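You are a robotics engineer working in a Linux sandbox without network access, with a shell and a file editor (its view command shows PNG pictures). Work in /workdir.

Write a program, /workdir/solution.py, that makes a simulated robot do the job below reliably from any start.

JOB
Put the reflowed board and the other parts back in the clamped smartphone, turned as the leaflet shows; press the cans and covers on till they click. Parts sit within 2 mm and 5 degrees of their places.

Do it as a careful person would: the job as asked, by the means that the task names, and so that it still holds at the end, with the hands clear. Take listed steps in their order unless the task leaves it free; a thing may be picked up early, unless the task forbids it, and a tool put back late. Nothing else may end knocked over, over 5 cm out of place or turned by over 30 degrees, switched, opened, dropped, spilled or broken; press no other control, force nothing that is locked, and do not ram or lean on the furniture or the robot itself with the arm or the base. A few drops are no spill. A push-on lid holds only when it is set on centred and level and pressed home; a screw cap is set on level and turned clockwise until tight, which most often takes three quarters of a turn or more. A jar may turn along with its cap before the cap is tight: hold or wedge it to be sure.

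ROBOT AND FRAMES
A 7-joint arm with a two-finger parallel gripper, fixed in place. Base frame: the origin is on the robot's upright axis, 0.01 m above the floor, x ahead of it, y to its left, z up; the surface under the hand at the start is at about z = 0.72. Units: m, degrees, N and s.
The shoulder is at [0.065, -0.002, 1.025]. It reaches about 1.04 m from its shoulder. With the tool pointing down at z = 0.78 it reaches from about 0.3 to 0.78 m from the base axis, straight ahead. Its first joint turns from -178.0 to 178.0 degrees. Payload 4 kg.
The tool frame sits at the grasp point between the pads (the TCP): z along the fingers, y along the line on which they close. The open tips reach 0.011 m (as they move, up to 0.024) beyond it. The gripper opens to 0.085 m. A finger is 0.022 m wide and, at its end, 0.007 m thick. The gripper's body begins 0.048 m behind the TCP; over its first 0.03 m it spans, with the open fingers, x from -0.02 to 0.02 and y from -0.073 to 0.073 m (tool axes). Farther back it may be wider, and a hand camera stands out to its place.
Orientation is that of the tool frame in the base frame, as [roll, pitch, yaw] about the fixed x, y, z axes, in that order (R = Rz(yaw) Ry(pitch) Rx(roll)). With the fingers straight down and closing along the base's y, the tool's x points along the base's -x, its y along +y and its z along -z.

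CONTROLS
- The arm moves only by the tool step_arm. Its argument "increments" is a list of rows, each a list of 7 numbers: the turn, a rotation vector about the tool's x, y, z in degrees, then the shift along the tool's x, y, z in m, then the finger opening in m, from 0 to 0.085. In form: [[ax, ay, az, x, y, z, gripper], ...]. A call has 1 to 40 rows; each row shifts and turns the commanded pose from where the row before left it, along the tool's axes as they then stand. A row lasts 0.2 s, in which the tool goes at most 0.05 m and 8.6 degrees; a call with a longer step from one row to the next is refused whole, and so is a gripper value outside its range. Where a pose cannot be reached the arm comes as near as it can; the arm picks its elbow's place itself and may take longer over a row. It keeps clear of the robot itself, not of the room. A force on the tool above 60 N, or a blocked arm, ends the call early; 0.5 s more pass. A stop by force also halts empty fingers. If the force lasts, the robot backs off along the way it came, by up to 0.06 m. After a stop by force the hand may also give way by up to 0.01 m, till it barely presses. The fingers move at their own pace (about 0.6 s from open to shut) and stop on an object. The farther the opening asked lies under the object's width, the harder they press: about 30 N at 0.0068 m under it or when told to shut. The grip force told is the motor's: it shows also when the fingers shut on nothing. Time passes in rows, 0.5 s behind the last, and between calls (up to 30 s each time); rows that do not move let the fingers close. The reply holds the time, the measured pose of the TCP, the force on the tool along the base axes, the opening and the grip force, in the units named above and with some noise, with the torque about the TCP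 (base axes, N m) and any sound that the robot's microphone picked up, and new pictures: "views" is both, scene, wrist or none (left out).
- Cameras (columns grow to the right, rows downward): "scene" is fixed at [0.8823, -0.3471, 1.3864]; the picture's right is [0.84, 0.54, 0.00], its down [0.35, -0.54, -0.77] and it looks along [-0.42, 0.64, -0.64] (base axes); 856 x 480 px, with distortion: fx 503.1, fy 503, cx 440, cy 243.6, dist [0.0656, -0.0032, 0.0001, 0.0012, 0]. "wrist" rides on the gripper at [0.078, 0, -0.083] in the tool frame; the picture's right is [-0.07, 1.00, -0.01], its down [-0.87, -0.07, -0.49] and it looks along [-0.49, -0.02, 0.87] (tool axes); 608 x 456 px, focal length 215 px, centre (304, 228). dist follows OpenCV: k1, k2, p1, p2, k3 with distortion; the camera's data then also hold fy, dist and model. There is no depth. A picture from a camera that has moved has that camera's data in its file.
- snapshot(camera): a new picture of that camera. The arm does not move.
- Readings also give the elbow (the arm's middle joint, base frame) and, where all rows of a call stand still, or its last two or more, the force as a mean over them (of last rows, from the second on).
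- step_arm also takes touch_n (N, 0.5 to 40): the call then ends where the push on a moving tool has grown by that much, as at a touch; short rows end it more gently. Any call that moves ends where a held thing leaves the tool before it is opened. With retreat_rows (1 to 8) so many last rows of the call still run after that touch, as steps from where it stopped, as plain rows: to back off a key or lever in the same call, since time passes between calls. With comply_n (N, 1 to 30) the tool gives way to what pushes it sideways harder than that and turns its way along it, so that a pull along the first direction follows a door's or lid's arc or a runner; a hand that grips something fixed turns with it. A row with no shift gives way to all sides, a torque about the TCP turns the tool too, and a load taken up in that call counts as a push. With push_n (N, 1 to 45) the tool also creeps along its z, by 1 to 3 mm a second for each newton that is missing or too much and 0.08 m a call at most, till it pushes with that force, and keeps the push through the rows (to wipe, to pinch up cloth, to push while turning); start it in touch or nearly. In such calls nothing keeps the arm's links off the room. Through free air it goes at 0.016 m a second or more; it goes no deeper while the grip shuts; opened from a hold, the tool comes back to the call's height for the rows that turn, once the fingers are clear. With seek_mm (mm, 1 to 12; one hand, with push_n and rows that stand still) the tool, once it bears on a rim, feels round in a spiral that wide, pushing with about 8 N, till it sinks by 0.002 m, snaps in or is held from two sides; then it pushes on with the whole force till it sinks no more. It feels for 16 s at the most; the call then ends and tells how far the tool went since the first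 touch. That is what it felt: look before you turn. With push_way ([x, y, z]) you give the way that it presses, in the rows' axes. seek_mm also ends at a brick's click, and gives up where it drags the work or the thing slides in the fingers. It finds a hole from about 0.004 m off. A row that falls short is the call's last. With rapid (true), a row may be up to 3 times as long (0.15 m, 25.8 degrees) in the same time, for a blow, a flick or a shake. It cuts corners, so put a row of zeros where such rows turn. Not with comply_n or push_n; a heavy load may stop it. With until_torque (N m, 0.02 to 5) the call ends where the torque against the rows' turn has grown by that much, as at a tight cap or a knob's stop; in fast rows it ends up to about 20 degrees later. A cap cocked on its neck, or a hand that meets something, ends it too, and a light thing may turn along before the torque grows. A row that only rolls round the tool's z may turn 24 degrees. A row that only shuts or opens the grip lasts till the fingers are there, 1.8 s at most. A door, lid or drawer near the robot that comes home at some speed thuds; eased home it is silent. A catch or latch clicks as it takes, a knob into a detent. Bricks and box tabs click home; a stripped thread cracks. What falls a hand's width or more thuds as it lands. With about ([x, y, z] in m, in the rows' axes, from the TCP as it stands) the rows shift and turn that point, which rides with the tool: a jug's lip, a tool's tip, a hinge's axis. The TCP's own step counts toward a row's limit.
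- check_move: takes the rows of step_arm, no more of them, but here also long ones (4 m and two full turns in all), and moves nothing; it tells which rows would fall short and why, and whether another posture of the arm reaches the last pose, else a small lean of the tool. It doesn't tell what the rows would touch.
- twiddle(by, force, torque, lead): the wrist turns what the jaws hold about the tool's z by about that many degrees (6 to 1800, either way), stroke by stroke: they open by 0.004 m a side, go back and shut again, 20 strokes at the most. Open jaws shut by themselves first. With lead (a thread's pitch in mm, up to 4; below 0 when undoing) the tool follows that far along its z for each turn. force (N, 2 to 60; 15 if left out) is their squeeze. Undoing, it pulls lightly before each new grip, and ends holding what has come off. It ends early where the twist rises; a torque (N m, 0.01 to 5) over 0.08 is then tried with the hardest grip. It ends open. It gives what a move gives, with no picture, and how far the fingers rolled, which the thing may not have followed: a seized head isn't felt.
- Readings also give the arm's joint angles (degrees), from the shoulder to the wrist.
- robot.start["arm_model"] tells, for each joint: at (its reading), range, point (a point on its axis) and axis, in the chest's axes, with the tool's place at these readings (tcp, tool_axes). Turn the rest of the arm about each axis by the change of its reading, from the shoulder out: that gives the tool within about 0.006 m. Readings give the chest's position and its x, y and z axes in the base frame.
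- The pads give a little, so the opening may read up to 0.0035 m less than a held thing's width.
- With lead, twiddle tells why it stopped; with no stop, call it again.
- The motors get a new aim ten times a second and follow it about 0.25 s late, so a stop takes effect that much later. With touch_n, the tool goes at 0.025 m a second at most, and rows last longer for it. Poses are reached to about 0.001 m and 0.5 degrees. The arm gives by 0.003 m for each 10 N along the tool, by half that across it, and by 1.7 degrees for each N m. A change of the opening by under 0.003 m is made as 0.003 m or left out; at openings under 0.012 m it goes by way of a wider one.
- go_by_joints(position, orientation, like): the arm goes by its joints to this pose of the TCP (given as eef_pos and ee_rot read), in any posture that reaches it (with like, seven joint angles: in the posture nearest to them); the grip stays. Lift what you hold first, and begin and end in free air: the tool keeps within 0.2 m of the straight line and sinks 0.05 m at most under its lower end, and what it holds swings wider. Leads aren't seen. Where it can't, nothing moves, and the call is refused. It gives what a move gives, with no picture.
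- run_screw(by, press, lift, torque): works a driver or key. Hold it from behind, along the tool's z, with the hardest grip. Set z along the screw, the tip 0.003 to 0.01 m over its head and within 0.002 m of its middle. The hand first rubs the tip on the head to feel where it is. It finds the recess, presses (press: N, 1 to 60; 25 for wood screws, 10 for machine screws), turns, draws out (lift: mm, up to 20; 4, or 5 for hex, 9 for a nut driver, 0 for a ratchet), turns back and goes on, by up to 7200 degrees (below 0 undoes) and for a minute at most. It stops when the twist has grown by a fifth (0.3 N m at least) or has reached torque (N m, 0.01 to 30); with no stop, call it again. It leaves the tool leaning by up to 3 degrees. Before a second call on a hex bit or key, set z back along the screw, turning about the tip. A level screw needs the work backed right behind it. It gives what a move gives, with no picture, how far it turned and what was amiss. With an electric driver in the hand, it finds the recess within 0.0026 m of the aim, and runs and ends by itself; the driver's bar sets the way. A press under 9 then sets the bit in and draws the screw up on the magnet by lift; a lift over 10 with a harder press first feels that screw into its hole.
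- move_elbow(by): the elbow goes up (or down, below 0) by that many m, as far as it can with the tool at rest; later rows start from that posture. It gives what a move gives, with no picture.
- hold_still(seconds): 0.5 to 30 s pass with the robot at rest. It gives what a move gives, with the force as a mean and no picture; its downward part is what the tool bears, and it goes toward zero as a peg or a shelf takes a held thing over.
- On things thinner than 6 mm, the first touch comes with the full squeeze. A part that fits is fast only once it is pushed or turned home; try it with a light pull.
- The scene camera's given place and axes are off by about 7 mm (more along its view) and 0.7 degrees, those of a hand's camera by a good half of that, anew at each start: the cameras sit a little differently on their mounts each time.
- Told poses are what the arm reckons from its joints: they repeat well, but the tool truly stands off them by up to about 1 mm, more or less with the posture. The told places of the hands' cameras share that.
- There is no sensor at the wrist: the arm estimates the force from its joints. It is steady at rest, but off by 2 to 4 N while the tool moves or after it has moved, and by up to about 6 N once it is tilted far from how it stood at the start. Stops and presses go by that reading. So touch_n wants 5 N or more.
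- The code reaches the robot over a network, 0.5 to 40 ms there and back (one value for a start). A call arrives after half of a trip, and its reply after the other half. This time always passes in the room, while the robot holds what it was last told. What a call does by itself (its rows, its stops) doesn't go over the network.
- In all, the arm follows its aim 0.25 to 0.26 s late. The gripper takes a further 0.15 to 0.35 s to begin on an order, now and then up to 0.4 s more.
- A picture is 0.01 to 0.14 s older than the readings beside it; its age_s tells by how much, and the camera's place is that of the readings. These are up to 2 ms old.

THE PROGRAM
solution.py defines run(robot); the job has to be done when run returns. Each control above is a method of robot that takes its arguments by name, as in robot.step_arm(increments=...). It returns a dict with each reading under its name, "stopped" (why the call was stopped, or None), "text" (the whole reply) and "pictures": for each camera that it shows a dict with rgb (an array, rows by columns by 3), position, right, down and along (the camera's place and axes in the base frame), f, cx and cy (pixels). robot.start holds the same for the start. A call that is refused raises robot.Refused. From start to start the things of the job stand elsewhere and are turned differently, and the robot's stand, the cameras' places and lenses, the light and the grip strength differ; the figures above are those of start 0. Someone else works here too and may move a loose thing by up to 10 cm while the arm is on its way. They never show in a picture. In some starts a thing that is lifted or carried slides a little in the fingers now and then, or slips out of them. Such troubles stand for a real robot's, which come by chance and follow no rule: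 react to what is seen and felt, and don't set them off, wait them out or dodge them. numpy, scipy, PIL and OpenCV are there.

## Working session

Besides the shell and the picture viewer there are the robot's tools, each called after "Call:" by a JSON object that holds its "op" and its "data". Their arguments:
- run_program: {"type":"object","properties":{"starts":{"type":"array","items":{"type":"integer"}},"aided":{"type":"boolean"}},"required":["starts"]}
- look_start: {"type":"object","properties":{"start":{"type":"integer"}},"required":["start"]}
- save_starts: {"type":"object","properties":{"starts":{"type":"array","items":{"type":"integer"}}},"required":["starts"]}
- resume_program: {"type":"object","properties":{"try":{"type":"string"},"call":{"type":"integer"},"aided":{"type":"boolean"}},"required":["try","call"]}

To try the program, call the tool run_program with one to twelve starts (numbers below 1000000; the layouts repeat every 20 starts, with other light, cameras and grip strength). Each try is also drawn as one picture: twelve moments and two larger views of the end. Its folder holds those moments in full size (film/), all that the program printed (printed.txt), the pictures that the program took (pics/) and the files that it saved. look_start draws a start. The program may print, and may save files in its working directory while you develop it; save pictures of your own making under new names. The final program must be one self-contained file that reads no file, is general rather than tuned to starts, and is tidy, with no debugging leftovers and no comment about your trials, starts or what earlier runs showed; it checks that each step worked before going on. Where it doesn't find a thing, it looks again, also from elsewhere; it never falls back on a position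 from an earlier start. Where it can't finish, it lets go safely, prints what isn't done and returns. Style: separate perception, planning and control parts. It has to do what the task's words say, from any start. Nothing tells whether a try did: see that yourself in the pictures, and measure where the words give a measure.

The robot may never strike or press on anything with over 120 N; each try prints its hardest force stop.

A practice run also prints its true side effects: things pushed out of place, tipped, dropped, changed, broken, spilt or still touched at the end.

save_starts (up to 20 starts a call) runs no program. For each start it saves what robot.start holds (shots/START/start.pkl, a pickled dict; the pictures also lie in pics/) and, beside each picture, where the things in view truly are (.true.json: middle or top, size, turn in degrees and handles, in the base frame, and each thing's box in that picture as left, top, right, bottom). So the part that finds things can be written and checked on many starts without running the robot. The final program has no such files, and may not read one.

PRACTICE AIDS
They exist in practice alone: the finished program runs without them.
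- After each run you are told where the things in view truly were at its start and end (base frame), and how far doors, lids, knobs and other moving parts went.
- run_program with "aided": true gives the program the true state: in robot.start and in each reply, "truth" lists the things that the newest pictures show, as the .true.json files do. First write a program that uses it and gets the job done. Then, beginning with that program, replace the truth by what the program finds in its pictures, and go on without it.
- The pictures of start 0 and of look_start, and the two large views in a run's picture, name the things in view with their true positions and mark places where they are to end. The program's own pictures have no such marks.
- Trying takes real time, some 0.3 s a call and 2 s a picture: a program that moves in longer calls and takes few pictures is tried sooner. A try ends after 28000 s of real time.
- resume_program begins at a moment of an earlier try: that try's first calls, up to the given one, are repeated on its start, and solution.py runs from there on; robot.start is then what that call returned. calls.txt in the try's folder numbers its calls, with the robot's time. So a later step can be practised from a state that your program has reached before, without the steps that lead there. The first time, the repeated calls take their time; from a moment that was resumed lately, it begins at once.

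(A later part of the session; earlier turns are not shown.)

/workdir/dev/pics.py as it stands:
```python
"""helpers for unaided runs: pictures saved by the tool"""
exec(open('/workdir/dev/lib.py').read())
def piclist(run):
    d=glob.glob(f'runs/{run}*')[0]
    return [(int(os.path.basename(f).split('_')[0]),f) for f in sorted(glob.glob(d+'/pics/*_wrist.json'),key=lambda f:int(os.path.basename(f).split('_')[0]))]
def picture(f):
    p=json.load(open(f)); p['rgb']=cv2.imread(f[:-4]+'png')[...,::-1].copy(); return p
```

Call:
{"op": "run_program", "data": {"starts": [167,168,169,170,171,172,173,174,175,176,177,178]}}

```text
start 167: the program ran to its end; ended at 1023 s after 866 calls; force stops 0; side effects: none; picture: runs/051_start167/film.png
truly, at the start (base frame, m): reflowed main board middle [0.564, -0.09, 0.754], turned -102.0 degrees; main camera middle [0.502, -0.098, 0.756], turned -109.0 degrees; wide camera middle [0.509, -0.048, 0.755], turned -88.0 degrees; earpiece middle [0.462, 0.06, 0.754], turned -87.0 degrees; audio jack middle [0.453, -0.043, 0.755], turned -9.0 degrees; loudspeaker middle [0.449, -0.09, 0.755], turned 87.0 degrees; port board middle [0.38, -0.083, 0.755], turned 111.0 degrees; phone battery middle [0.589, -0.411, 0.755], turned 101.0 degrees; card tray middle [0.411, -0.368, 0.753], turned -108.0 degrees; large shield can middle [0.573, -0.028, 0.752], turned 90.0 degrees; small shield can middle [0.579, 0.035, 0.752], turned 178.0 degrees; board cover middle [0.498, -0.392, 0.752], turned -106.0 degrees; lower cover middle [0.39, 0.01, 0.752], turned 92.0 degrees; back cover middle [0.461, -0.585, 0.746], turned -111.0 degrees; blue parts board middle [0.476, -0.019, 0.746], turned -95.0 degrees
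truly, at the end (base frame, m): back cover middle [0.522, -0.229, 0.771], turned -96.0 degrees; blue parts board middle [0.476, -0.019, 0.746], turned -95.0 degrees; blue parts board middle [0.502, -0.451, 0.746], turned -101.0 degrees; leaflet middle [0.796, -0.274, 0.87], turned -93.0 degrees

start 168: the program ran to its end; ended at 1103 s after 903 calls; force stops 0; side effects: none; picture: runs/051_start168/film.png
truly, at the start (base frame, m): reflowed main board middle [0.608, 0.009, 0.747], turned 76.0 degrees; main camera middle [0.554, -0.006, 0.749], turned -84.0 degrees; wide camera middle [0.496, 0.087, 0.748], turned -76.0 degrees; earpiece middle [0.491, 0.135, 0.747], turned -78.0 degrees; audio jack middle [0.497, 0.039, 0.748], turned 0.0 degrees; loudspeaker middle [0.502, -0.008, 0.748], turned -72.0 degrees; port board middle [0.439, -0.009, 0.747], turned 119.0 degrees; phone battery middle [0.554, -0.327, 0.748], turned 62.0 degrees; card tray middle [0.379, -0.299, 0.746], turned 69.0 degrees; large shield can middle [0.607, 0.07, 0.745], turned 95.0 degrees; small shield can middle [0.603, 0.13, 0.745], turned 1.0 degrees; board cover middle [0.459, -0.317, 0.745], turned -107.0 degrees; lower cover middle [0.431, 0.078, 0.745], turned 102.0 degrees; back cover middle [0.371, -0.418, 0.741], turned 1.0 degrees; blue parts board middle [0.515, 0.064, 0.739], turned -86.0 degrees; leaflet middle [0.78, -0.069, 0.857], turned -88.0 degrees
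truly, at the end (base frame, m): back cover middle [0.514, -0.152, 0.763], turned -86.0 degrees; blue parts board middle [0.515, 0.061, 0.739], turned -87.0 degrees; blue parts board middle [0.474, -0.37, 0.739], turned -95.0 degrees; leaflet middle [0.78, -0.069, 0.857], turned -88.0 degrees

start 169: the program ran to its end; ended at 1197 s after 938 calls; force stops 0; side effects: none; picture: runs/051_start169/film.png
truly, at the start (base frame, m): reflowed main board middle [0.66, 0.307, 0.747], turned 113.0 degrees; main camera middle [0.603, 0.278, 0.749], turned 73.0 degrees; wide camera middle [0.583, 0.376, 0.749], turned 113.0 degrees; macro camera middle [0.596, 0.328, 0.748], turned 86.0 degrees; earpiece middle [0.519, 0.419, 0.748], turned -71.0 degrees; coin motor middle [0.529, 0.368, 0.748], turned 92.0 degrees; audio jack middle [0.54, 0.317, 0.748], turned 7.0 degrees; loudspeaker middle [0.551, 0.267, 0.748], turned 93.0 degrees; port board middle [0.482, 0.259, 0.748], turned -74.0 degrees; phone battery middle [0.731, -0.039, 0.748], turned 106.0 degrees; card tray middle [0.538, -0.048, 0.747], turned -85.0 degrees; large shield can middle [0.652, 0.366, 0.745], turned 106.0 degrees; small shield can middle [0.639, 0.429, 0.745], turned 1.0 degrees; board cover middle [0.622, -0.05, 0.745], turned 72.0 degrees; lower cover middle [0.464, 0.353, 0.745], turned -75.0 degrees; back cover middle [0.685, -0.219, 0.741], turned 102.0 degrees
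truly, at the end (base frame, m): back cover middle [0.654, 0.137, 0.765], turned -84.0 degrees; blue parts board middle [0.554, 0.348, 0.739], turned -78.0 degrees; blue parts board middle [0.647, -0.104, 0.739], turned -85.0 degrees; leaflet middle [0.933, 0.146, 0.862], turned -85.0 degrees

start 170: the program ran to its end; ended at 1207 s after 983 calls; force stops 0; side effects: none; picture: runs/051_start170/film.png
truly, at the start (base frame, m): reflowed main board middle [0.682, 0.223, 0.75], turned 53.0 degrees; main camera middle [0.611, 0.219, 0.751], turned -95.0 degrees; wide camera middle [0.623, 0.273, 0.751], turned -95.0 degrees; macro camera middle [0.634, 0.324, 0.751], turned -110.0 degrees; earpiece middle [0.588, 0.392, 0.75], turned 90.0 degrees; coin motor middle [0.577, 0.337, 0.75], turned -102.0 degrees; audio jack middle [0.566, 0.285, 0.75], turned -16.0 degrees; loudspeaker middle [0.559, 0.238, 0.75], turned -108.0 degrees; port board middle [0.488, 0.253, 0.75], turned -93.0 degrees; phone battery middle [0.702, -0.108, 0.75], turned -98.0 degrees; card tray middle [0.516, -0.085, 0.749], turned -94.0 degrees; large shield can middle [0.69, 0.285, 0.747], turned 83.0 degrees; small shield can middle [0.704, 0.348, 0.747], turned -13.0 degrees; board cover middle [0.599, -0.101, 0.747], turned 97.0 degrees; lower cover middle [0.509, 0.349, 0.747], turned 84.0 degrees; back cover middle [0.628, -0.313, 0.741], turned 102.0 degrees
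truly, at the end (base frame, m): back cover middle [0.608, 0.078, 0.767], turned -90.0 degrees; blue parts board middle [0.594, 0.308, 0.741], turned -102.0 degrees; blue parts board middle [0.616, -0.158, 0.741], turned -94.0 degrees; leaflet middle [0.884, 0.04, 0.87], turned -91.0 degrees

start 171: the program ran to its end; ended at 1054 s after 865 calls; force stops 0; side effects: none; picture: runs/051_start171/film.png
truly, at the start (base frame, m): reflowed main board middle [0.411, 0.389, 0.736], turned -78.0 degrees; main camera middle [0.352, 0.358, 0.738], turned -100.0 degrees; wide camera middle [0.34, 0.41, 0.737], turned -42.0 degrees; earpiece middle [0.256, 0.501, 0.736], turned -69.0 degrees; audio jack middle [0.28, 0.398, 0.737], turned 9.0 degrees; loudspeaker middle [0.289, 0.345, 0.737], turned -62.0 degrees; port board middle [0.224, 0.336, 0.737], turned 100.0 degrees; phone battery middle [0.665, 0.164, 0.737], turned 105.0 degrees; card tray middle [0.507, 0.054, 0.735], turned -58.0 degrees; large shield can middle [0.392, 0.452, 0.734], turned 106.0 degrees; small shield can middle [0.377, 0.516, 0.734], turned 17.0 degrees; board cover middle [0.579, 0.103, 0.734], turned 124.0 degrees; lower cover middle [0.201, 0.424, 0.734], turned -74.0 degrees; back cover middle [0.539, -0.063, 0.73], turned -40.0 degrees; blue parts board middle [0.294, 0.429, 0.728], turned -77.0 degrees
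truly, at the end (base frame, m): back cover middle [0.482, 0.254, 0.754], turned -51.0 degrees; blue parts board middle [0.629, 0.063, 0.728], turned -55.0 degrees; leaflet middle [0.711, 0.399, 0.851], turned -53.0 degrees; blue parts board middle [0.294, 0.429, 0.728], turned -77.0 degrees

start 172: the program ran to its end; ended at 1038 s after 867 calls; force stops 0; side effects: none; picture: runs/051_start172/film.png
truly, at the start (base frame, m): reflowed main board middle [0.512, 0.525, 0.755], turned -63.0 degrees; main camera middle [0.492, 0.464, 0.756], turned -34.0 degrees; wide camera middle [0.449, 0.496, 0.756], turned -29.0 degrees; macro camera middle [0.406, 0.528, 0.756], turned -44.0 degrees; selfie camera middle [0.362, 0.559, 0.755], turned -39.0 degrees; earpiece middle [0.328, 0.512, 0.755], turned -28.0 degrees; coin motor middle [0.371, 0.48, 0.755], turned 144.0 degrees; audio jack middle [0.418, 0.445, 0.755], turned -128.0 degrees; loudspeaker middle [0.457, 0.414, 0.755], turned -60.0 degrees; port board middle [0.408, 0.362, 0.755], turned -40.0 degrees; phone battery middle [0.671, 0.253, 0.756], turned 137.0 degrees; card tray middle [0.542, 0.112, 0.754], turned 136.0 degrees; large shield can middle [0.465, 0.564, 0.753], turned 148.0 degrees; small shield can middle [0.412, 0.603, 0.753], turned 42.0 degrees; board cover middle [0.609, 0.173, 0.752], turned -49.0 degrees; lower cover middle [0.331, 0.421, 0.752], turned 144.0 degrees
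truly, at the end (base frame, m): card tray middle [0.593, 0.338, 0.766], turned -50.0 degrees; back cover middle [0.549, 0.331, 0.773], turned -50.0 degrees; blue parts board middle [0.405, 0.481, 0.746], turned -36.0 degrees; blue parts board middle [0.662, 0.151, 0.746], turned -40.0 degrees; leaflet middle [0.757, 0.508, 0.877], turned -53.0 degrees

start 173: the program ran to its end; ended at 1072 s after 879 calls; force stops 0; side effects: none; picture: runs/051_start173/film.png
truly, at the start (base frame, m): reflowed main board middle [0.726, -0.028, 0.751], turned 110.0 degrees; main camera middle [0.665, -0.053, 0.752], turned 108.0 degrees; wide camera middle [0.655, -0.004, 0.752], turned -68.0 degrees; macro camera middle [0.59, 0.034, 0.752], turned -108.0 degrees; earpiece middle [0.576, 0.081, 0.751], turned -68.0 degrees; loudspeaker middle [0.615, -0.063, 0.751], turned -110.0 degrees; port board middle [0.546, -0.077, 0.751], turned 99.0 degrees; phone battery middle [0.645, -0.354, 0.752], turned 121.0 degrees; card tray middle [0.474, -0.388, 0.75], turned 86.0 degrees; large shield can middle [0.708, 0.036, 0.749], turned 109.0 degrees; small shield can middle [0.693, 0.097, 0.749], turned -160.0 degrees; board cover middle [0.555, -0.381, 0.749], turned -85.0 degrees; lower cover middle [0.526, 0.011, 0.749], turned 108.0 degrees; back cover middle [0.584, -0.588, 0.743], turned -153.0 degrees; blue parts board middle [0.582, -0.428, 0.743], turned -77.0 degrees
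truly, at the end (base frame, m): back cover middle [0.638, -0.221, 0.768], turned -95.0 degrees; blue parts board middle [0.582, -0.428, 0.743], turned -77.0 degrees; blue parts board middle [0.617, 0.01, 0.743], turned -77.0 degrees; leaflet middle [0.886, -0.319, 0.865], turned -87.0 degrees

start 174: the program ran to its end; ended at 1057 s after 855 calls; force stops 0; side effects: none; picture: runs/051_start174/film.png
truly, at the start (base frame, m): reflowed main board middle [0.668, 0.004, 0.752], turned -146.0 degrees; main camera middle [0.571, 0.04, 0.753], turned -127.0 degrees; loudspeaker middle [0.616, 0.015, 0.752], turned 76.0 degrees; port board middle [0.521, 0.076, 0.752], turned -136.0 degrees; phone battery middle [0.691, -0.361, 0.752], turned 86.0 degrees; card tray middle [0.522, -0.354, 0.751], turned -74.0 degrees; large shield can middle [0.698, 0.053, 0.75], turned -107.0 degrees; board cover middle [0.602, -0.362, 0.749], turned 99.0 degrees; lower cover middle [0.556, 0.143, 0.749], turned -120.0 degrees; back cover middle [0.477, -0.424, 0.745], turned -114.0 degrees
truly, at the end (base frame, m): back cover middle [0.618, -0.144, 0.767], turned -97.0 degrees; blue parts board middle [0.617, 0.092, 0.744], turned -118.0 degrees; blue parts board middle [0.615, -0.413, 0.744], turned -93.0 degrees; leaflet middle [0.905, -0.074, 0.863], turned -99.0 degrees

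start 175: the program ran to its end; ended at 1069 s after 883 calls; force stops 0; side effects: none; picture: runs/051_start175/film.png
truly, at the start (base frame, m): reflowed main board middle [0.608, 0.334, 0.741], turned 45.0 degrees; main camera middle [0.49, 0.353, 0.743], turned 66.0 degrees; wide camera middle [0.579, 0.431, 0.742], turned 67.0 degrees; macro camera middle [0.563, 0.386, 0.742], turned -150.0 degrees; earpiece middle [0.546, 0.501, 0.741], turned -103.0 degrees; audio jack middle [0.509, 0.405, 0.742], turned -25.0 degrees; loudspeaker middle [0.542, 0.335, 0.742], turned -123.0 degrees; port board middle [0.427, 0.387, 0.742], turned -77.0 degrees; phone battery middle [0.684, 0.03, 0.742], turned 109.0 degrees; card tray middle [0.493, 0.015, 0.74], turned 97.0 degrees; large shield can middle [0.629, 0.387, 0.739], turned 74.0 degrees; small shield can middle [0.651, 0.446, 0.739], turned 157.0 degrees; board cover middle [0.586, 0.016, 0.739], turned 81.0 degrees; lower cover middle [0.463, 0.47, 0.739], turned -115.0 degrees; back cover middle [0.646, -0.152, 0.734], turned -75.0 degrees; blue parts board middle [0.538, 0.421, 0.733], turned -111.0 degrees
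truly, at the end (base frame, m): back cover middle [0.595, 0.186, 0.758], turned -92.0 degrees; blue parts board middle [0.602, -0.036, 0.733], turned -86.0 degrees; blue parts board middle [0.538, 0.422, 0.733], turned -111.0 degrees; leaflet middle [0.879, 0.161, 0.859], turned -90.0 degrees

start 176: the program ran to its end; ended at 1432 s after 1111 calls; force stops 0; side effects: none; picture: runs/051_start176/film.png
truly, at the start (base frame, m): reflowed main board middle [0.47, 0.444, 0.749], turned -63.0 degrees; main camera middle [0.426, 0.401, 0.75], turned 151.0 degrees; wide camera middle [0.397, 0.446, 0.75], turned 129.0 degrees; macro camera middle [0.371, 0.482, 0.75], turned 100.0 degrees; earpiece middle [0.298, 0.494, 0.749], turned -47.0 degrees; audio jack middle [0.355, 0.415, 0.749], turned -172.0 degrees; loudspeaker middle [0.381, 0.372, 0.749], turned -64.0 degrees; port board middle [0.329, 0.342, 0.749], turned 151.0 degrees; phone battery middle [0.729, 0.281, 0.749], turned 148.0 degrees; card tray middle [0.61, 0.145, 0.748], turned 147.0 degrees; large shield can middle [0.435, 0.498, 0.747], turned 131.0 degrees; small shield can middle [0.399, 0.549, 0.747], turned -153.0 degrees; board cover middle [0.665, 0.204, 0.746], turned -33.0 degrees; lower cover middle [0.276, 0.412, 0.746], turned -49.0 degrees; back cover middle [0.827, 0.093, 0.741], turned -14.0 degrees; blue parts board middle [0.357, 0.444, 0.74], turned -55.0 degrees
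truly, at the end (base frame, m): back cover middle [0.552, 0.32, 0.765], turned -43.0 degrees; blue parts board middle [0.719, 0.187, 0.74], turned -39.0 degrees; blue parts board middle [0.359, 0.442, 0.74], turned -56.0 degrees; leaflet middle [0.747, 0.504, 0.871], turned -43.0 degrees

start 177: the program ran to its end; ended at 1205 s after 990 calls; force stops 0; side effects: none; picture: runs/051_start177/film.png
truly, at the start (base frame, m): reflowed main board middle [0.443, 0.562, 0.749], turned -18.0 degrees; main camera middle [0.426, 0.494, 0.75], turned -35.0 degrees; wide camera middle [0.332, 0.54, 0.75], turned -2.0 degrees; macro camera middle [0.382, 0.521, 0.75], turned 157.0 degrees; selfie camera middle [0.312, 0.485, 0.749], turned -33.0 degrees; audio jack middle [0.36, 0.466, 0.749], turned 64.0 degrees; loudspeaker middle [0.404, 0.446, 0.749], turned -23.0 degrees; port board middle [0.371, 0.387, 0.749], turned -12.0 degrees; phone battery middle [0.694, 0.327, 0.749], turned 159.0 degrees; card tray middle [0.575, 0.182, 0.748], turned -51.0 degrees; large shield can middle [0.381, 0.585, 0.747], turned 161.0 degrees; small shield can middle [0.322, 0.609, 0.747], turned -116.0 degrees; board cover middle [0.631, 0.247, 0.746], turned -37.0 degrees; lower cover middle [0.286, 0.422, 0.746], turned 169.0 degrees; back cover middle [0.604, 0.097, 0.742], turned -125.0 degrees; blue parts board middle [0.684, 0.223, 0.74], turned -39.0 degrees
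truly, at the end (base frame, m): back cover middle [0.518, 0.371, 0.766], turned -42.0 degrees; blue parts board middle [0.341, 0.495, 0.74], turned -23.0 degrees; blue parts board middle [0.684, 0.223, 0.74], turned -39.0 degrees; leaflet middle [0.7, 0.582, 0.859], turned -45.0 degrees

start 178: the program ran to its end; ended at 1058 s after 870 calls; force stops 0; side effects: none; picture: runs/051_start178/film.png
truly, at the start (base frame, m): reflowed main board middle [0.485, 0.5, 0.748], turned 148.0 degrees; main camera middle [0.414, 0.486, 0.75], turned -13.0 degrees; wide camera middle [0.448, 0.448, 0.749], turned 127.0 degrees; macro camera middle [0.375, 0.521, 0.749], turned -52.0 degrees; earpiece middle [0.303, 0.517, 0.748], turned -16.0 degrees; audio jack middle [0.372, 0.447, 0.749], turned 53.0 degrees; loudspeaker middle [0.413, 0.406, 0.749], turned 146.0 degrees; port board middle [0.36, 0.368, 0.748], turned 143.0 degrees; phone battery middle [0.69, 0.333, 0.749], turned -51.0 degrees; card tray middle [0.561, 0.197, 0.747], turned -64.0 degrees; large shield can middle [0.437, 0.546, 0.746], turned 140.0 degrees; small shield can middle [0.392, 0.591, 0.746], turned -138.0 degrees; board cover middle [0.62, 0.258, 0.746], turned -43.0 degrees; lower cover middle [0.294, 0.429, 0.746], turned 148.0 degrees; back cover middle [0.685, 0.074, 0.74], turned 78.0 degrees; blue parts board middle [0.368, 0.477, 0.74], turned -45.0 degrees
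truly, at the end (base frame, m): back cover middle [0.521, 0.366, 0.765], turned -38.0 degrees; blue parts board middle [0.369, 0.477, 0.74], turned -45.0 degrees; blue parts board middle [0.678, 0.231, 0.74], turned -44.0 degrees; leaflet middle [0.644, 0.635, 0.859], turned -39.0 degrees
```

```bash
cd /workdir; cp solution.py tmp/solution_051.py; cat tmp/pl.py; echo; cat tmp/uc.py; ls runs/051_start176 runs/051_start176/film; ls runs/051_start176/pics | wc -l; cat runs/051_start176/pics/012_wrist.json
```

```text
"""pl.py RUN AIDEDRUN [a-b]: camera places of an unaided run in the phone frame of an aided run of the same start"""
exec(open('/workdir/dev/pics.py').read())
o=ld(glob.glob(f'runs/{sys.argv[2]}*')[0]+'/012.pkl'); P,S=o['phone']
a,b=map(int,sys.argv[3].split('-'))
out=[]
for n,f in piclist(sys.argv[1]):
    if a<=n<=b:
        j=json.load(open(f)); e=apply(inv(P),1000*np.array(j['position'])); h=inv(P)[:3,:3]@j['along']; t=e+unit(h*(1,1,0))*78
        out.append(f"{n}:({t[0]:.0f},{t[1]:.0f},{e[2]:.0f})")
print(' '.join(out))

"""uc.py OUT half RUN AIDEDRUN n,n:seatname|x,y,z ...: crops of an unaided run"""
exec(open('/workdir/dev/pics.py').read())
h=float(sys.argv[2]); o=ld(glob.glob(f'runs/{sys.argv[4]}*')[0]+'/012.pkl'); ph=Body([],*o['phone']); L=dict(piclist(sys.argv[3])); ims=[]
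for a in sys.argv[5:]:
    ns,name=a.split(':')
    for n in map(int,ns.split(',')):
        v=View(picture(L[n]),o['mount'],[],o['gain'])
        P=[p for p in PARTS if name in p.name][0].seat_in(ph)[:3,3] if name[0].isalpha() else apply(ph.pose,eval(name))
        c=v.project(P); s=250; k=s/(2*h*215/norm(P-v.eye))
        im=cv2.warpAffine(u8(v.image,.7),np.array([[k,0,s/2-k*c[0]],[0,k,s/2-k*c[1]]]),(s,s),flags=cv2.INTER_CUBIC); cv2.putText(im,str(n),(2,12),0,.4,(0,255,255)); ims.append(im)
cv2.imwrite(f'tmp/{sys.argv[1]}.png',mont(ims,min(5,len(ims))))
runs/051_start176:
calls.txt
film
film.png
pics
printed.txt
solution.py

runs/051_start176/film:
00_0s.png
01_50s.png
02_85s.png
03_154s.png
04_238s.png
05_326s.png
06_507s.png
07_660s.png
08_815s.png
09_1004s.png
10_1172s.png
11_1432s.png
336
{"position": [0.5162, 0.3932, 0.8945], "right": [0.9038, 0.4276, 0.0153], "down": [0.3698, -0.7987, 0.4747], "along": [0.2152, -0.4235, -0.88], "f": 219.7, "cx": 304.0, "cy": 228.0, "age_s": 0.034}
```

View /workdir/runs/051_start176/film.png

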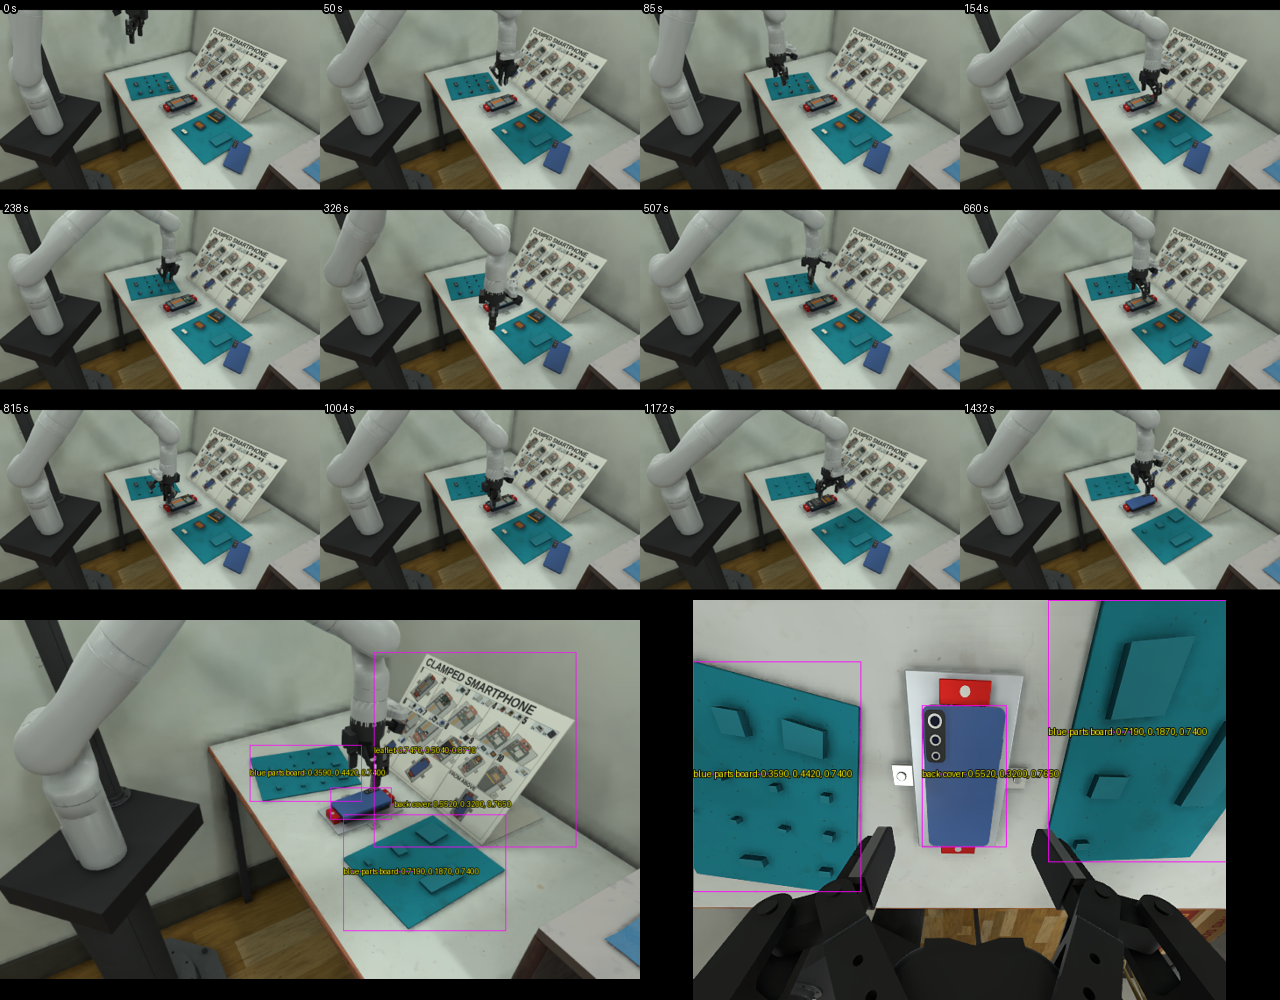

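```bash
cd /workdir && cmp solution.py tmp/solution_051.py && echo same && wc solution.py && cat tmp/pl.py && cat tmp/uc.py && cat dev/pics.py && ls runs | tail -50
```

```text
same
  2036  12899 106780 solution.py
"""pl.py RUN AIDEDRUN [a-b]: camera places of an unaided run in the phone frame of an aided run of the same start"""
exec(open('/workdir/dev/pics.py').read())
o=ld(glob.glob(f'runs/{sys.argv[2]}*')[0]+'/012.pkl'); P,S=o['phone']
a,b=map(int,sys.argv[3].split('-'))
out=[]
for n,f in piclist(sys.argv[1]):
    if a<=n<=b:
        j=json.load(open(f)); e=apply(inv(P),1000*np.array(j['position'])); h=inv(P)[:3,:3]@j['along']; t=e+unit(h*(1,1,0))*78
        out.append(f"{n}:({t[0]:.0f},{t[1]:.0f},{e[2]:.0f})")
print(' '.join(out))
"""uc.py OUT half RUN AIDEDRUN n,n:seatname|x,y,z ...: crops of an unaided run"""
exec(open('/workdir/dev/pics.py').read())
h=float(sys.argv[2]); o=ld(glob.glob(f'runs/{sys.argv[4]}*')[0]+'/012.pkl'); ph=Body([],*o['phone']); L=dict(piclist(sys.argv[3])); ims=[]
for a in sys.argv[5:]:
    ns,name=a.split(':')
    for n in map(int,ns.split(',')):
        v=View(picture(L[n]),o['mount'],[],o['gain'])
        P=[p for p in PARTS if name in p.name][0].seat_in(ph)[:3,3] if name[0].isalpha() else apply(ph.pose,eval(name))
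        c=v.project(P); s=250; k=s/(2*h*215/norm(P-v.eye))
        im=cv2.warpAffine(u8(v.image,.7),np.array([[k,0,s/2-k*c[0]],[0,k,s/2-k*c[1]]]),(s,s),flags=cv2.INTER_CUBIC); cv2.putText(im,str(n),(2,12),0,.4,(0,255,255)); ims.append(im)
cv2.imwrite(f'tmp/{sys.argv[1]}.png',mont(ims,min(5,len(ims))))
"""helpers for unaided runs: pictures saved by the tool"""
exec(open('/workdir/dev/lib.py').read())
def piclist(run):
    d=glob.glob(f'runs/{run}*')[0]
    return [(int(os.path.basename(f).split('_')[0]),f) for f in sorted(glob.glob(d+'/pics/*_wrist.json'),key=lambda f:int(os.path.basename(f).split('_')[0]))]
def picture(f):
    p=json.load(open(f)); p['rgb']=cv2.imread(f[:-4]+'png')[...,::-1].copy(); return p
046_start138
046_start139
046_start140
046_start141
046_start142
046_start143
047_start121
047_start126
047_start62
047_start79
048_start144
048_start145
048_start146
048_start147
048_start148
048_start149
048_start150
048_start151
048_start152
048_start153
048_start154
048_start155
049_start150
049_start156
049_start157
049_start158
049_start159
049_start160
049_start161
049_start162
049_start163
049_start164
049_start165
049_start166
050_start102
050_start121
050_start166
050_start62
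051_start167
051_start168
051_start169
051_start170
051_start171
051_start172
051_start173
051_start174
051_start175
051_start176
051_start177
051_start178
```

```bash
cd /workdir && ls runs/051_start176 && cat runs/051_start176/printed.txt | head -50 && ls runs/051_start176/pics | wc -l && head -20 runs/051_start176/calls.txt
```

```text
calls.txt
film
film.png
pics
printed.txt
solution.py
336
1 10.5 s go_by_joints
2 11.3 s step_arm
3 16.6 s go_by_joints
4 17.4 s step_arm
5 22.1 s go_by_joints
6 22.8 s step_arm
7 27.5 s go_by_joints
8 28.2 s step_arm
9 33.2 s go_by_joints
10 33.9 s step_arm
11 39.2 s go_by_joints
12 39.9 s step_arm
13 43.6 s go_by_joints
14 44.3 s step_arm
15 47.9 s go_by_joints
16 48.6 s step_arm
17 50.2 s step_arm
18 56.0 s go_by_joints
19 56.8 s step_arm
20 57.5 s step_arm
```

```bash
cd /workdir && sed -n 1,520p solution.py
```

```text
"""Reassemble the clamped smartphone.

Lengths are millimetres and angles degrees; poses are 4 x 4 matrices in the base frame.
The file has four parts: shapes, perception, control and planning.
"""
import contextlib
import functools
import itertools
from dataclasses import dataclass, replace

import cv2
import numpy as np
from scipy.optimize import least_squares
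from scipy.spatial.transform import Rotation


# =============================================================================================
# Geometry helpers
# =============================================================================================

X, Y, Z = np.eye(3)


def rot(vector):
    return cv2.Rodrigues(np.radians(np.asarray(vector, float)))[0]


def rotvec(matrix):
    return np.degrees(Rotation.from_matrix(matrix[:3, :3]).as_rotvec())


def pose(position=(0, 0, 0), rotation=np.eye(3)):
    T = np.eye(4)
    T[:3, :3], T[:3, 3] = rotation, position
    return T


def shift(x=0.0, y=0.0, z=0.0):
    return pose((x, y, z))


def turn(x=0.0, y=0.0, z=0.0):
    return pose(rotation=rot((x, y, z)))


def inv(T):
    return pose(-T[:3, :3].T @ T[:3, 3], T[:3, :3].T)


def apply(T, points):
    return np.asarray(points, float) @ T[:3, :3].T + T[:3, 3]


def unit(vectors):
    return vectors / (np.linalg.norm(vectors, axis=-1, keepdims=True) + 1e-12)


def norm(vector):
    return float(np.linalg.norm(vector))


def wrap(angle, period=360.0):
    return (angle + period / 2) % period - period / 2


def bearing(vector):
    return float(np.degrees(np.arctan2(vector[1], vector[0])))


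def yaw_of(T):
    return bearing((T[0, 0] + T[1, 1], T[1, 0] - T[0, 1]))


def tilt_of(T):
    return float(np.degrees(np.arccos(np.clip(T[2, 2], -1, 1))))


def levelled(T):
    """The nearest pose that has one of its axes exactly upright."""
    axis = np.argmax(abs(T[2, :3]))
    lean = np.cross(np.sign(T[2, axis]) * T[:3, axis], Z)
    return pose(T[:3, 3], rot(unit(lean) * np.degrees(np.arcsin(norm(lean)))) @ T[:3, :3])


def lean_of(T):
    return norm(rotvec(levelled(T) @ inv(T)))


def between(A, B, share):
    """The pose that share of the way from A to B."""
    return pose(A[:3, 3] + share * (B[:3, 3] - A[:3, 3]), A[:3, :3] @ rot(share * rotvec(inv(A) @ B)))


def hand_down(position, heading):
    """Tool pose with the fingers down and its x axis, the camera's side, toward the heading."""
    return pose(position, rot(Z * heading) @ np.diag([1.0, -1.0, -1.0]))


# =============================================================================================
# Shapes: solids made of upright prisms
# =============================================================================================

PAINTS = {
    "unknown": (0, 0, 0), "hidden": (0, 0, 0), "black": (50, 50, 52), "silver": (170, 170, 170),
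    "white": (185, 185, 185), "lens": (45, 45, 85), "blue": (60, 82, 128), "green": (58, 86, 72),
    "yellow": (170, 138, 70), "copper": (135, 88, 62), "orange": (165, 100, 40), "red": (165, 45, 25),
    "navy": (42, 66, 120), "teal": (25, 95, 100),
}
PAINT = {name: index for index, name in enumerate(PAINTS)}
UNKNOWN, HIDDEN, BLACK = PAINT["unknown"], PAINT["hidden"], PAINT["black"]
COLOURS = np.array(list(PAINTS.values()), float)
METALS = ("silver", "yellow", "copper")


class Prism:
    """A convex outline between two heights. A hollow prism is cut out of those before it."""

    def __init__(self, outline, heights, paint, side=None, hollow=False):
        self.outline, (self.low, self.high), self.hollow = np.array(outline, float), heights, hollow
        self.paint = PAINT[paint]
        self.side = PAINT[side or ("unknown" if paint in METALS else paint)]  # metal sides mirror the room
        along = unit(np.roll(self.outline, -1, 0) - self.outline)
        walls = np.column_stack([along[:, 1], -along[:, 0], np.zeros(len(along))])
        self.normals = np.vstack([Z, -Z, walls])
        self.offsets = np.r_[self.high, -self.low, (walls[:, :2] * self.outline).sum(1)]

    def moved(self, T):
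        """The prism shifted and turned about the upright."""
        names = list(PAINTS)
        return Prism(self.outline @ T[:2, :2].T + T[:2, 3], T[2, 3] + np.array([self.low, self.high]),
                     names[self.paint], names[self.side], self.hollow)

    def cut(self, origin, rays, up):
        """Where rays enter and leave, and whether that is by a face that looks up and by one that looks down."""
        slope, facing = self.normals @ rays.T + 1e-12, self.normals @ up
        reach = (self.offsets - self.normals @ origin)[:, None] / slope
        enter, leave = np.where(slope < 0, reach, -1e9).max(0), np.where(slope > 0, reach, 1e9).min(0)
        return enter, leave, (enter == reach[facing > 0.7]).any(0), (leave == reach[facing < -0.7]).any(0)

    def rim(self, spacing):
        """Points along the upper and the lower outline and up the corners of a tall box, and their tangents."""
        sides = np.roll(self.outline, -1, 0) - self.outline
        ends = np.cumsum(np.linalg.norm(sides, axis=1))
        count = max(8, int(ends[-1] / spacing))
        way = (np.arange(count) + 0.5) * ends[-1] / count
        which = np.searchsorted(ends, way)
        along = unit(sides)[which]
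        flat = self.outline[which] + sides[which] - (ends[which] - way)[:, None] * along
        lines = [(np.insert(flat, 2, height, 1), np.insert(along, 2, 0, 1))
                 for height in (self.high, self.low)[:1 + (self.high - self.low >= 0.25)]]
        if len(self.outline) == 4 and self.high - self.low > 3:
            lines += [(np.insert(self.outline, 2, height, 1), np.tile(Z, (4, 1)))
                      for height in np.linspace(self.low + 0.8, self.high - 0.8, 4)]
        return tuple(map(np.vstack, zip(*lines)))


def box(centre, size, heights, paint, radius=0.0, **options):
    outline = []
    for quarter, sign in enumerate([(1, 1), (-1, 1), (-1, -1), (1, -1)]):
        pivot = np.add(centre, np.multiply(sign, np.divide(size, 2) - radius))
        angles = np.radians(90 * quarter + np.linspace(0, 90, 5 if radius else 1))
        outline.extend(pivot + radius * np.column_stack([np.cos(angles), np.sin(angles)]))
    return Prism(outline, heights, paint, **options)


def disc(centre, diameter, heights, paint, **options):
    angles = np.radians(np.arange(0, 360, 18))
    return Prism(centre + diameter / 2 * np.column_stack([np.cos(angles), np.sin(angles)]), heights, paint, **options)


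@dataclass
class Body:
    """Prisms at a pose and a scale."""
    prisms: list
    pose: np.ndarray
    scale: float = 1.0

    def moved(self, T):
        return Body(self.prisms, T, self.scale)

    def to_base(self, points):
        return apply(self.pose, self.scale * np.asarray(points, float))

    def points(self):
        """The corners of all its prisms."""
        return self.to_base(np.vstack([np.insert(prism.outline, 2, height, 1)
                                       for prism in self.prisms for height in (prism.low, prism.high)]))

    @property
    def foot(self):
        """The place under its middle on which it rests."""
        low, high = self.points.min(0), self.points.max(0)
        return self.pose[:3, 3] if self.upright else np.append((low + high)[:2] / 2, low[2])

    @property
    def upright(self):
        return tilt_of(self.pose) < 45

    def cast(self, origin, rays):
        """Distance to the body and its paint along unit rays."""
        origin, rays = apply(inv(self.pose), origin) / self.scale, rays @ self.pose[:3, :3]
        depth, paint = np.full(len(rays), np.inf), np.full(len(rays), UNKNOWN)
        side = paint.copy()
        for prism in self.prisms:
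            enter, leave, by_top, by_floor = prism.cut(origin, rays, self.pose[2, :3])
            if prism.hollow:
                hit = (enter < depth + 1e-3) & (depth < leave)
                depth[hit], paint[hit] = leave[hit], np.where(by_floor, prism.paint, side)[hit]
            else:
                hit = (enter > 0) & (enter < leave) & (enter < depth + 1e-3)
                depth[hit], paint[hit], side[hit] = enter[hit], np.where(by_top, prism.paint, prism.side)[hit], prism.side
        return depth * self.scale, paint


def cast(bodies, origin, rays):
    """Distance, paint and number of the first body that each ray meets."""
    depth, paint = map(np.array, zip(*[body.cast(origin, rays) for body in bodies]))
    first, each = depth.argmin(0), np.arange(len(rays))
    return depth[first, each], paint[first, each], np.where(np.isfinite(depth.min(0)), first, -1)


# =============================================================================================
# Shapes: the phone, its parts and the fingers, at nominal size
#
# The phone's frame has y toward the camera end and z = 0 on top of the chassis. A part's frame
# lies in the middle of its foot, turned as the leaflet shows it in the phone.
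# =============================================================================================

POCKET_DEPTH = 1.9
PLAY = 0.5
STAND, MAT, BENCH = -16.0, -23.5, -29.0       # heights of the stands on the mats, the mats and the bench
BENCH_TOP = (-480, -212), (480, 160)           # where loose things may lie
CAP_X, CAP_THICKNESS, CAP_WIDTH, CAP_TOP = 13.9, 1.8, 17.5, 2.1   # the card tray's outer cap
FINGER_WIDTH = 22.0


@dataclass(eq=False)
class Part:
    name: str
    kind: str          # "pocket", "can", "cover", "tray" or "back": how it is fitted
    seat: tuple        # its place in the phone's frame
    size: tuple        # length, width and height of the block that the fingers take
    symmetry: int      # how many turns of it are alike
    prisms: list
    hollow: float = 0.0  # how far it sinks over a narrow stand
    knobs: tuple = ()    # foot and size of other blocks by which it can be lifted

    def pattern(self):
        return Pattern(self.prisms, self.symmetry)

    def patterns(self):
        """How it looks on each face on which it may land after a fall."""
        length, width, height = map(float, self.size)
        edge = X if length >= width else Y
        return ([self.pattern] + [self._rolled(180 * edge, self.symmetry)] * (max(length, width) < 50)
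                + [self._rolled(90 * edge) for _ in range(height > 0.25 * min(length, width))])

    def leanings(self):
        """How it looks on end or, if it is large enough, leaning against something."""
        edges = [rot(Z * 90 * quarter) @ X for quarter in range(max(1, 4 // self.symmetry))]
        angles = (22, 40, 65, 90, 115, 140, 158) if self.pattern.radius > 9 else [90] * (self.symmetry < 4)
        patterns = [self._rolled(angle * edge) for edge in edges for angle in angles]
        return [pattern for pattern in patterns if pattern.patches and len(pattern.points) > 8]

    def _rolled(self, vector, symmetry=1):
        T = turn(*vector)
        points = Body(self.prisms, T).points
        return Pattern(self.prisms, symmetry, pose(-(points.min(0) + np.ptp(points, axis=0) * (0.5, 0.5, 0))) @ T)

    def seat_in(self, phone):
        return phone.pose @ pose(phone.scale * np.array(self.seat))

    def height_on(self, level, phone):
        """The height of its foot when it lies on that level."""
        return phone.pose[2, 3] + phone.scale * (level - self.hollow * (level == STAND))

    @property
    def thin(self):
        """Whether it is too low for upright fingers to take it off a flat surface."""
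        return self.size[2] <= 3

    @property
    def dark(self):
        """Whether it is all black but for a lens, so that its outline does not show on the phone."""
        return list(self.pattern.patches) == [BLACK]

    @property
    def blur(self):
        """By how many degrees a picture may mistake its turn or tilt."""
        return 60 / self.pattern.radius

    def off_seat(self, body, phone):
        """The body's pose relative to the part's seat."""
        return min(self.like_poses(inv(self.seat_in(phone)) @ body.pose), key=lambda T: abs(yaw_of(T)))

    def like_poses(self, T):
        return [T @ turn(z=360 * i / self.symmetry) for i in range(self.symmetry)]


def label(centre, size, height, paint):
    return box(centre, size, (height, height + 0.02), paint)


def spot(centre, diameter, height, paint):
    return disc(centre, diameter, (height, height + 0.02), paint)


def block(name, place, size, paint, symmetry, *details):
    return Part(name, "pocket", (*place, -POCKET_DEPTH), size, symmetry,
                [box((0, 0), size[:2], (0, size[2]), paint), *details])


def camera(name, place, width, height, paint):
    return block(name, place, (width, width, height), paint, 4,
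                 disc((0, 0), 0.76 * width, (height, height + 0.75), "black"),
                 spot((0, 0), 0.4 * width, height + 0.75, "lens"))


def fence(centre, size):
    return [box(centre, size, (2.2, 3.3), "silver"),
            box(centre, np.subtract(size, 2), (2.2, 3.3), "green", side="unknown", hollow=True)]


def can(name, place, fence_size):
    size = (*np.add(fence_size, 1.7), 1.8)
    holes = [spot(np.multiply(fence_size, corner) / 4, 0.8, 1.8, "black") for corner in itertools.product((-1, 1), (-1, 1))]
    return Part(name, "can", (*place, 0.4), size, 2, [box((0, 0), size[:2], (0, 1.8), "silver"), *holes], 1.3)


def cover(name, place, size, patch, paint):
    lips = [box((0, side * (size[1] - 1) / 2), (size[0], 1), (0, 2.2), "black") for side in (-1, 1)]
    return Part(name, "cover", (*place, 0.0), (*size, 3.0), 2,
                [box((0, 0), size, (2.2, 3), "black"), *lips, label((0, 0), patch, 3, paint)], 2.2)


def back_cover():
    prisms = [box((0, 0), (66, 140), (0, 6.5), "blue", radius=7), box((-22.5, 46.1), (15.7, 41), (6.5, 7.9), "black", radius=4)]
    for y, diameter in ((59, 11.2), (44.5, 9.1), (31.5, 7.4)):
        prisms += [spot((-22.5, y), diameter, 7.9, "white"), spot((-22.5, y), 0.64 * diameter, 7.92, "lens")]
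    return Part("back cover", "back", (0, 0, -1.5), (66, 140, 6.5), 1, prisms)


PARTS = [  # by the leaflet's steps; within a step, in the order that leaves the fingers most room
    Part("reflowed main board", "pocket", (8.5, 38.5, -POCKET_DEPTH), (42, 35, 2.2), 1,
         [box((0, 0), (42, 35), (1, 2.2), "green"), *fence((6.5, 1), (22, 24)), *fence((-13, 7), (11, 14)),
          box((-13, -11), (11.3, 4.1), (2.2, 2.9), "white", side="unknown")]),
    can("small shield can", (-4.5, 45.5), (11, 14)),
    can("large shield can", (15, 39.5), (22, 24)),
    camera("wide camera", (-22.5, 44.5), 10.5, 4.7, "yellow"),
    camera("macro camera", (-22.5, 31.5), 8.5, 4.3, "copper"),
    camera("main camera", (-22.5, 59), 13, 5.3, "silver"),
    camera("selfie camera", (0, 62.8), 7, 3.3, "black"),
    block("earpiece", (17, 62.8), (13, 6.5, 3.7), "silver", 2, label((0, 0), (9, 3), 3.7, "black")),
    Part("port board", "pocket", (-10, -57.5, -POCKET_DEPTH), (21, 16, 1.2), 1,
         [box((0, 0), (21, 16), (0, 1.2), "green", side="blue"), label((0, 0), (21, 16), 1.2, "blue"),
          box((0, -4.3), (8.7, 7), (1.2, 3.7), "silver")], knobs=(((0, -4.3, 1.2), (8.7, 7, 2.5)),)),
    block("audio jack", (-26, -58.5), (7, 14, 4.1), "black", 1, box((0, -5), (7.1, 4.1), (0.2, 4.2), "white")),
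    Part("coin motor", "pocket", (7.2, -57.5, -POCKET_DEPTH), (9, 9, 3.6), 24,
         [disc((0, 0), 9, (0, 3.6), "silver"), spot((0, 0), 6.4, 3.6, "navy")]),
    block("loudspeaker", (21.8, -57.5), (15.5, 16, 4.3), "black", 1, label((0, -3), (12.3, 8.2), 4.3, "silver")),
    block("phone battery", (0, -13.8), (56, 64, 4.5), "black", 1, label((0, 28.1), (56, 7.8), 4.5, "orange")),
    cover("lower cover", (-4.4, -57.5), (34, 19.5), (22.2, 5.2), "silver"),
    cover("board cover", (8.5, 38.5), (45, 38), (30, 22), "orange"),
    Part("card tray", "tray", (20.2, 36.1, -4.1), (26, 15, 1.3), 1,
         [box((0, 0), (26, 15), (0, 1.3), "silver"), box((CAP_X, 0), (CAP_THICKNESS, CAP_WIDTH), (-0.5, CAP_TOP), "blue"),
          label((-0.5, 0), (7, 6), 1.3, "yellow")], knobs=(((CAP_X, 0, -0.5), (CAP_THICKNESS, CAP_WIDTH, CAP_TOP + 0.5)),)),
    back_cover(),
]


def chassis():
    floor = 0.25 - POCKET_DEPTH
    prisms = [box((0, 0), (66, 140), (-7, -1.5), "unknown", radius=7), box((0, 0), (63, 137), (-3, 0), "black", radius=5)]
    for part in PARTS:
        if part.kind == "pocket":
            prisms.append(box(part.seat[:2], np.add(part.size[:2], PLAY), (floor, 0), "white", hollow=True))
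    return [*prisms, label((-10, -13.8), (12, 64), floor, "orange")]


def clamps():
    return [prism for end in (-1, 1)
            for prism in (box((0, end * 79), (39, 17), (-20, -2), "red"), spot((0, end * 80.5), 8, -2, "white"))]


def fixture():
    """The base plate, its two bolted tabs and the clamps."""
    return [box((0, 0), (100, 190), (BENCH, -21), "unknown"),
            *(box((side * 61, 0), (22, 24), (BENCH, -22), "unknown") for side in (-1, 1)), *clamps()]


def tip_length(gap):
    """How far the fingertips reach beyond the tool point."""
    return float(np.interp(gap, (0, 6, 18, 27, 36, 45, 54, 60, 66, 72, 78, 85),
                           (23.8, 24.3, 24.0, 23.6, 22.9, 21.6, 20.0, 18.7, 17.3, 15.5, 13.6, 10.8)))


def fingers(tool, gap):
    """A generous hull of the fingers, for telling what they hide."""
    tip, prisms = tip_length(gap), []
    for side in (-1, 1):
        prisms.append(box((0, side * (gap / 2 + 3.6)), (23.5, 8), (tip - 38, tip + 0.5), "hidden"))
        prisms.append(box((0, side * (gap / 2 + 7)), (20, 13), (tip - 38, tip - 3), "hidden"))
        prisms.append(box((0, side * (gap / 2 + 24)), (36, 50), (-60, tip - 33), "hidden"))
    return Body([*prisms, box((0, 0), (60, 150), (-80, -40), "hidden")], tool)


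# =============================================================================================
# Perception: pictures
# =============================================================================================

def white_balance(picture):
    """Gains that bring the palest large surface, the bench, to a standard grey."""
    colours = picture["rgb"][::4, ::4].reshape(-1, 3).astype(np.float32)
    paleness = colours.min(1)
    return 180 / np.maximum(np.median(colours[paleness >= np.percentile(paleness, 75)], axis=0), 10)


def tones(colours):
    """Log brightness, and hue and saturation as one complex number."""
    red, green, blue = np.moveaxis(np.log(np.maximum(colours, 0) + 20), -1, 0)
    return (red + green + blue) / 3, (red - green) / 2 ** 0.5 + 1j * (red + green - 2 * blue) / 6 ** 0.5


def likeness(seen, expected):
    """How well tones suit the expected colours, from 0 to 1."""
    brightness, colour = tones(expected.astype(np.float32))
    miss = (seen[1] - colour) * np.exp(-1j * np.angle(colour))
    return np.exp(-0.5 * (((seen[0] - brightness) / 0.45) ** 2 + (miss.real / (0.15 + 0.3 * abs(colour))) ** 2
                          + (miss.imag / (0.15 + 0.1 * abs(colour))) ** 2))


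class View:
    """A picture with the place of its camera; mount is the camera's true pose in its told one."""

    def __init__(self, picture, mount=np.eye(4), blockers=(), gain=1.0):
        axes = np.array([picture["right"], picture["down"], picture["along"]]).T
        self.told = pose(1000 * np.array(picture["position"]), Rotation.from_matrix(axes).as_matrix())
        self.pose = self.told @ mount
        self.focal = np.array([picture["f"], picture.get("fy", picture["f"])])
        self.middle = np.array([picture["cx"], picture["cy"]]) - 0.5
        self.image = (gain * picture["rgb"]).astype(np.float32)
        if "dist" in picture:
            matrix = np.vstack([np.column_stack([np.diag(self.focal), self.middle]), Z])
            self.image = cv2.undistort(self.image, matrix, np.array(picture["dist"]))
        self.blockers = list(blockers)

    @property
    def eye(self):
        return self.pose[:3, 3]

    def project(self, points, camera=None):
        local = apply(inv(self.pose if camera is None else camera), points)
        return self.middle + self.focal * local[..., :2] / np.maximum(local[..., 2:], 1.0)

    def rays(self, pixels):
        return unit(np.insert((pixels - self.middle) / self.focal, 2, 1.0, -1)) @ self.pose[:3, :3].T

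    def shows(self, pixels, margin=4):
        return np.all((pixels > margin) & (pixels < np.array(self.image.shape[1::-1]) - margin), axis=-1)

    def sample(self, pixels):
        """Colours at a two-dimensional array of pixel places."""
        return cv2.remap(self.image, pixels.astype(np.float32), None, cv2.INTER_CUBIC, borderMode=cv2.BORDER_REPLICATE)

    def clear(self):
        """For every fourth row and column, whether the blockers leave it free."""
        grid = 4.0 * np.dstack(np.meshgrid(*map(range, self.image[::4, ::4].shape[1::-1])))
        depths = [body.cast(self.eye, self.rays(grid.reshape(-1, 2)))[0].reshape(grid.shape[:2]) for body in self.blockers]
        return np.isinf([np.full(grid.shape[:2], np.inf), *depths]).all(0).astype(np.uint8)


# =============================================================================================
# Perception: searching a picture for a thing
# =============================================================================================

def from_above(bodies, points):
    """Height and paint of what lies uppermost at each point."""
    origin = np.append(points[:, :2].mean(0), 1e6)
    rays = unit(points - origin)
    depth, paint, _ = cast(bodies, origin, rays)
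    return origin[2] + depth * rays[:, 2], paint


def scattered(points, count):
    """Numbers of that many points which lie far apart."""
    chosen, distance = [], np.linalg.norm(points - points.sum(0) / max(len(points), 1), axis=1) + 1e3
    for _ in range(min(count, len(points))):
        chosen.append(distance.argmax())
        distance = np.minimum(distance, np.linalg.norm(points - points[chosen[-1]], axis=1))
    return chosen


class Pattern:
    """How a thing looks from above: some points in each of its paints, and some on its edges."""

    def __init__(self, prisms, symmetry, lie=np.eye(4)):
        self.lie, body = lie, [Body(prisms, lie)]
        self.radius = np.linalg.norm(body[0].points[:, :2], axis=1).max()
        self.step = float(np.clip(self.radius / 18, 0.6, 2.0))
        turns = int(np.ceil(2 * np.pi * self.radius / (2.5 * self.step) / symmetry))
        self.yaws = np.arange(turns) * 360 / symmetry / turns

        side = np.arange(-self.radius, self.radius, self.step / 3)
        grid = np.dstack(np.meshgrid(side, side, 0)).reshape(-1, 3)
        heights, paints = from_above(body, grid)
        self.level = np.median(heights[paints != UNKNOWN])
        self.patches = {}
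        for paint in set(paints) - {UNKNOWN}:
            depth = cv2.distanceTransform((paints == paint).reshape(len(side), -1).astype(np.uint8), cv2.DIST_L2, 3).ravel()
            if depth.max() > 3.5 and paint != PAINT["lens"]:
                inner = grid[depth > min(0.45 * depth.max(), 6)]
                self.patches[paint] = inner[scattered(inner, 16)]

        points, tangents = map(np.vstack, zip(*[prism.rim(self.step) for prism in prisms]))
        points, normals = apply(lie, points) * (1, 1, 0), np.cross(tangents @ lie[:3, :3].T, Z)
```

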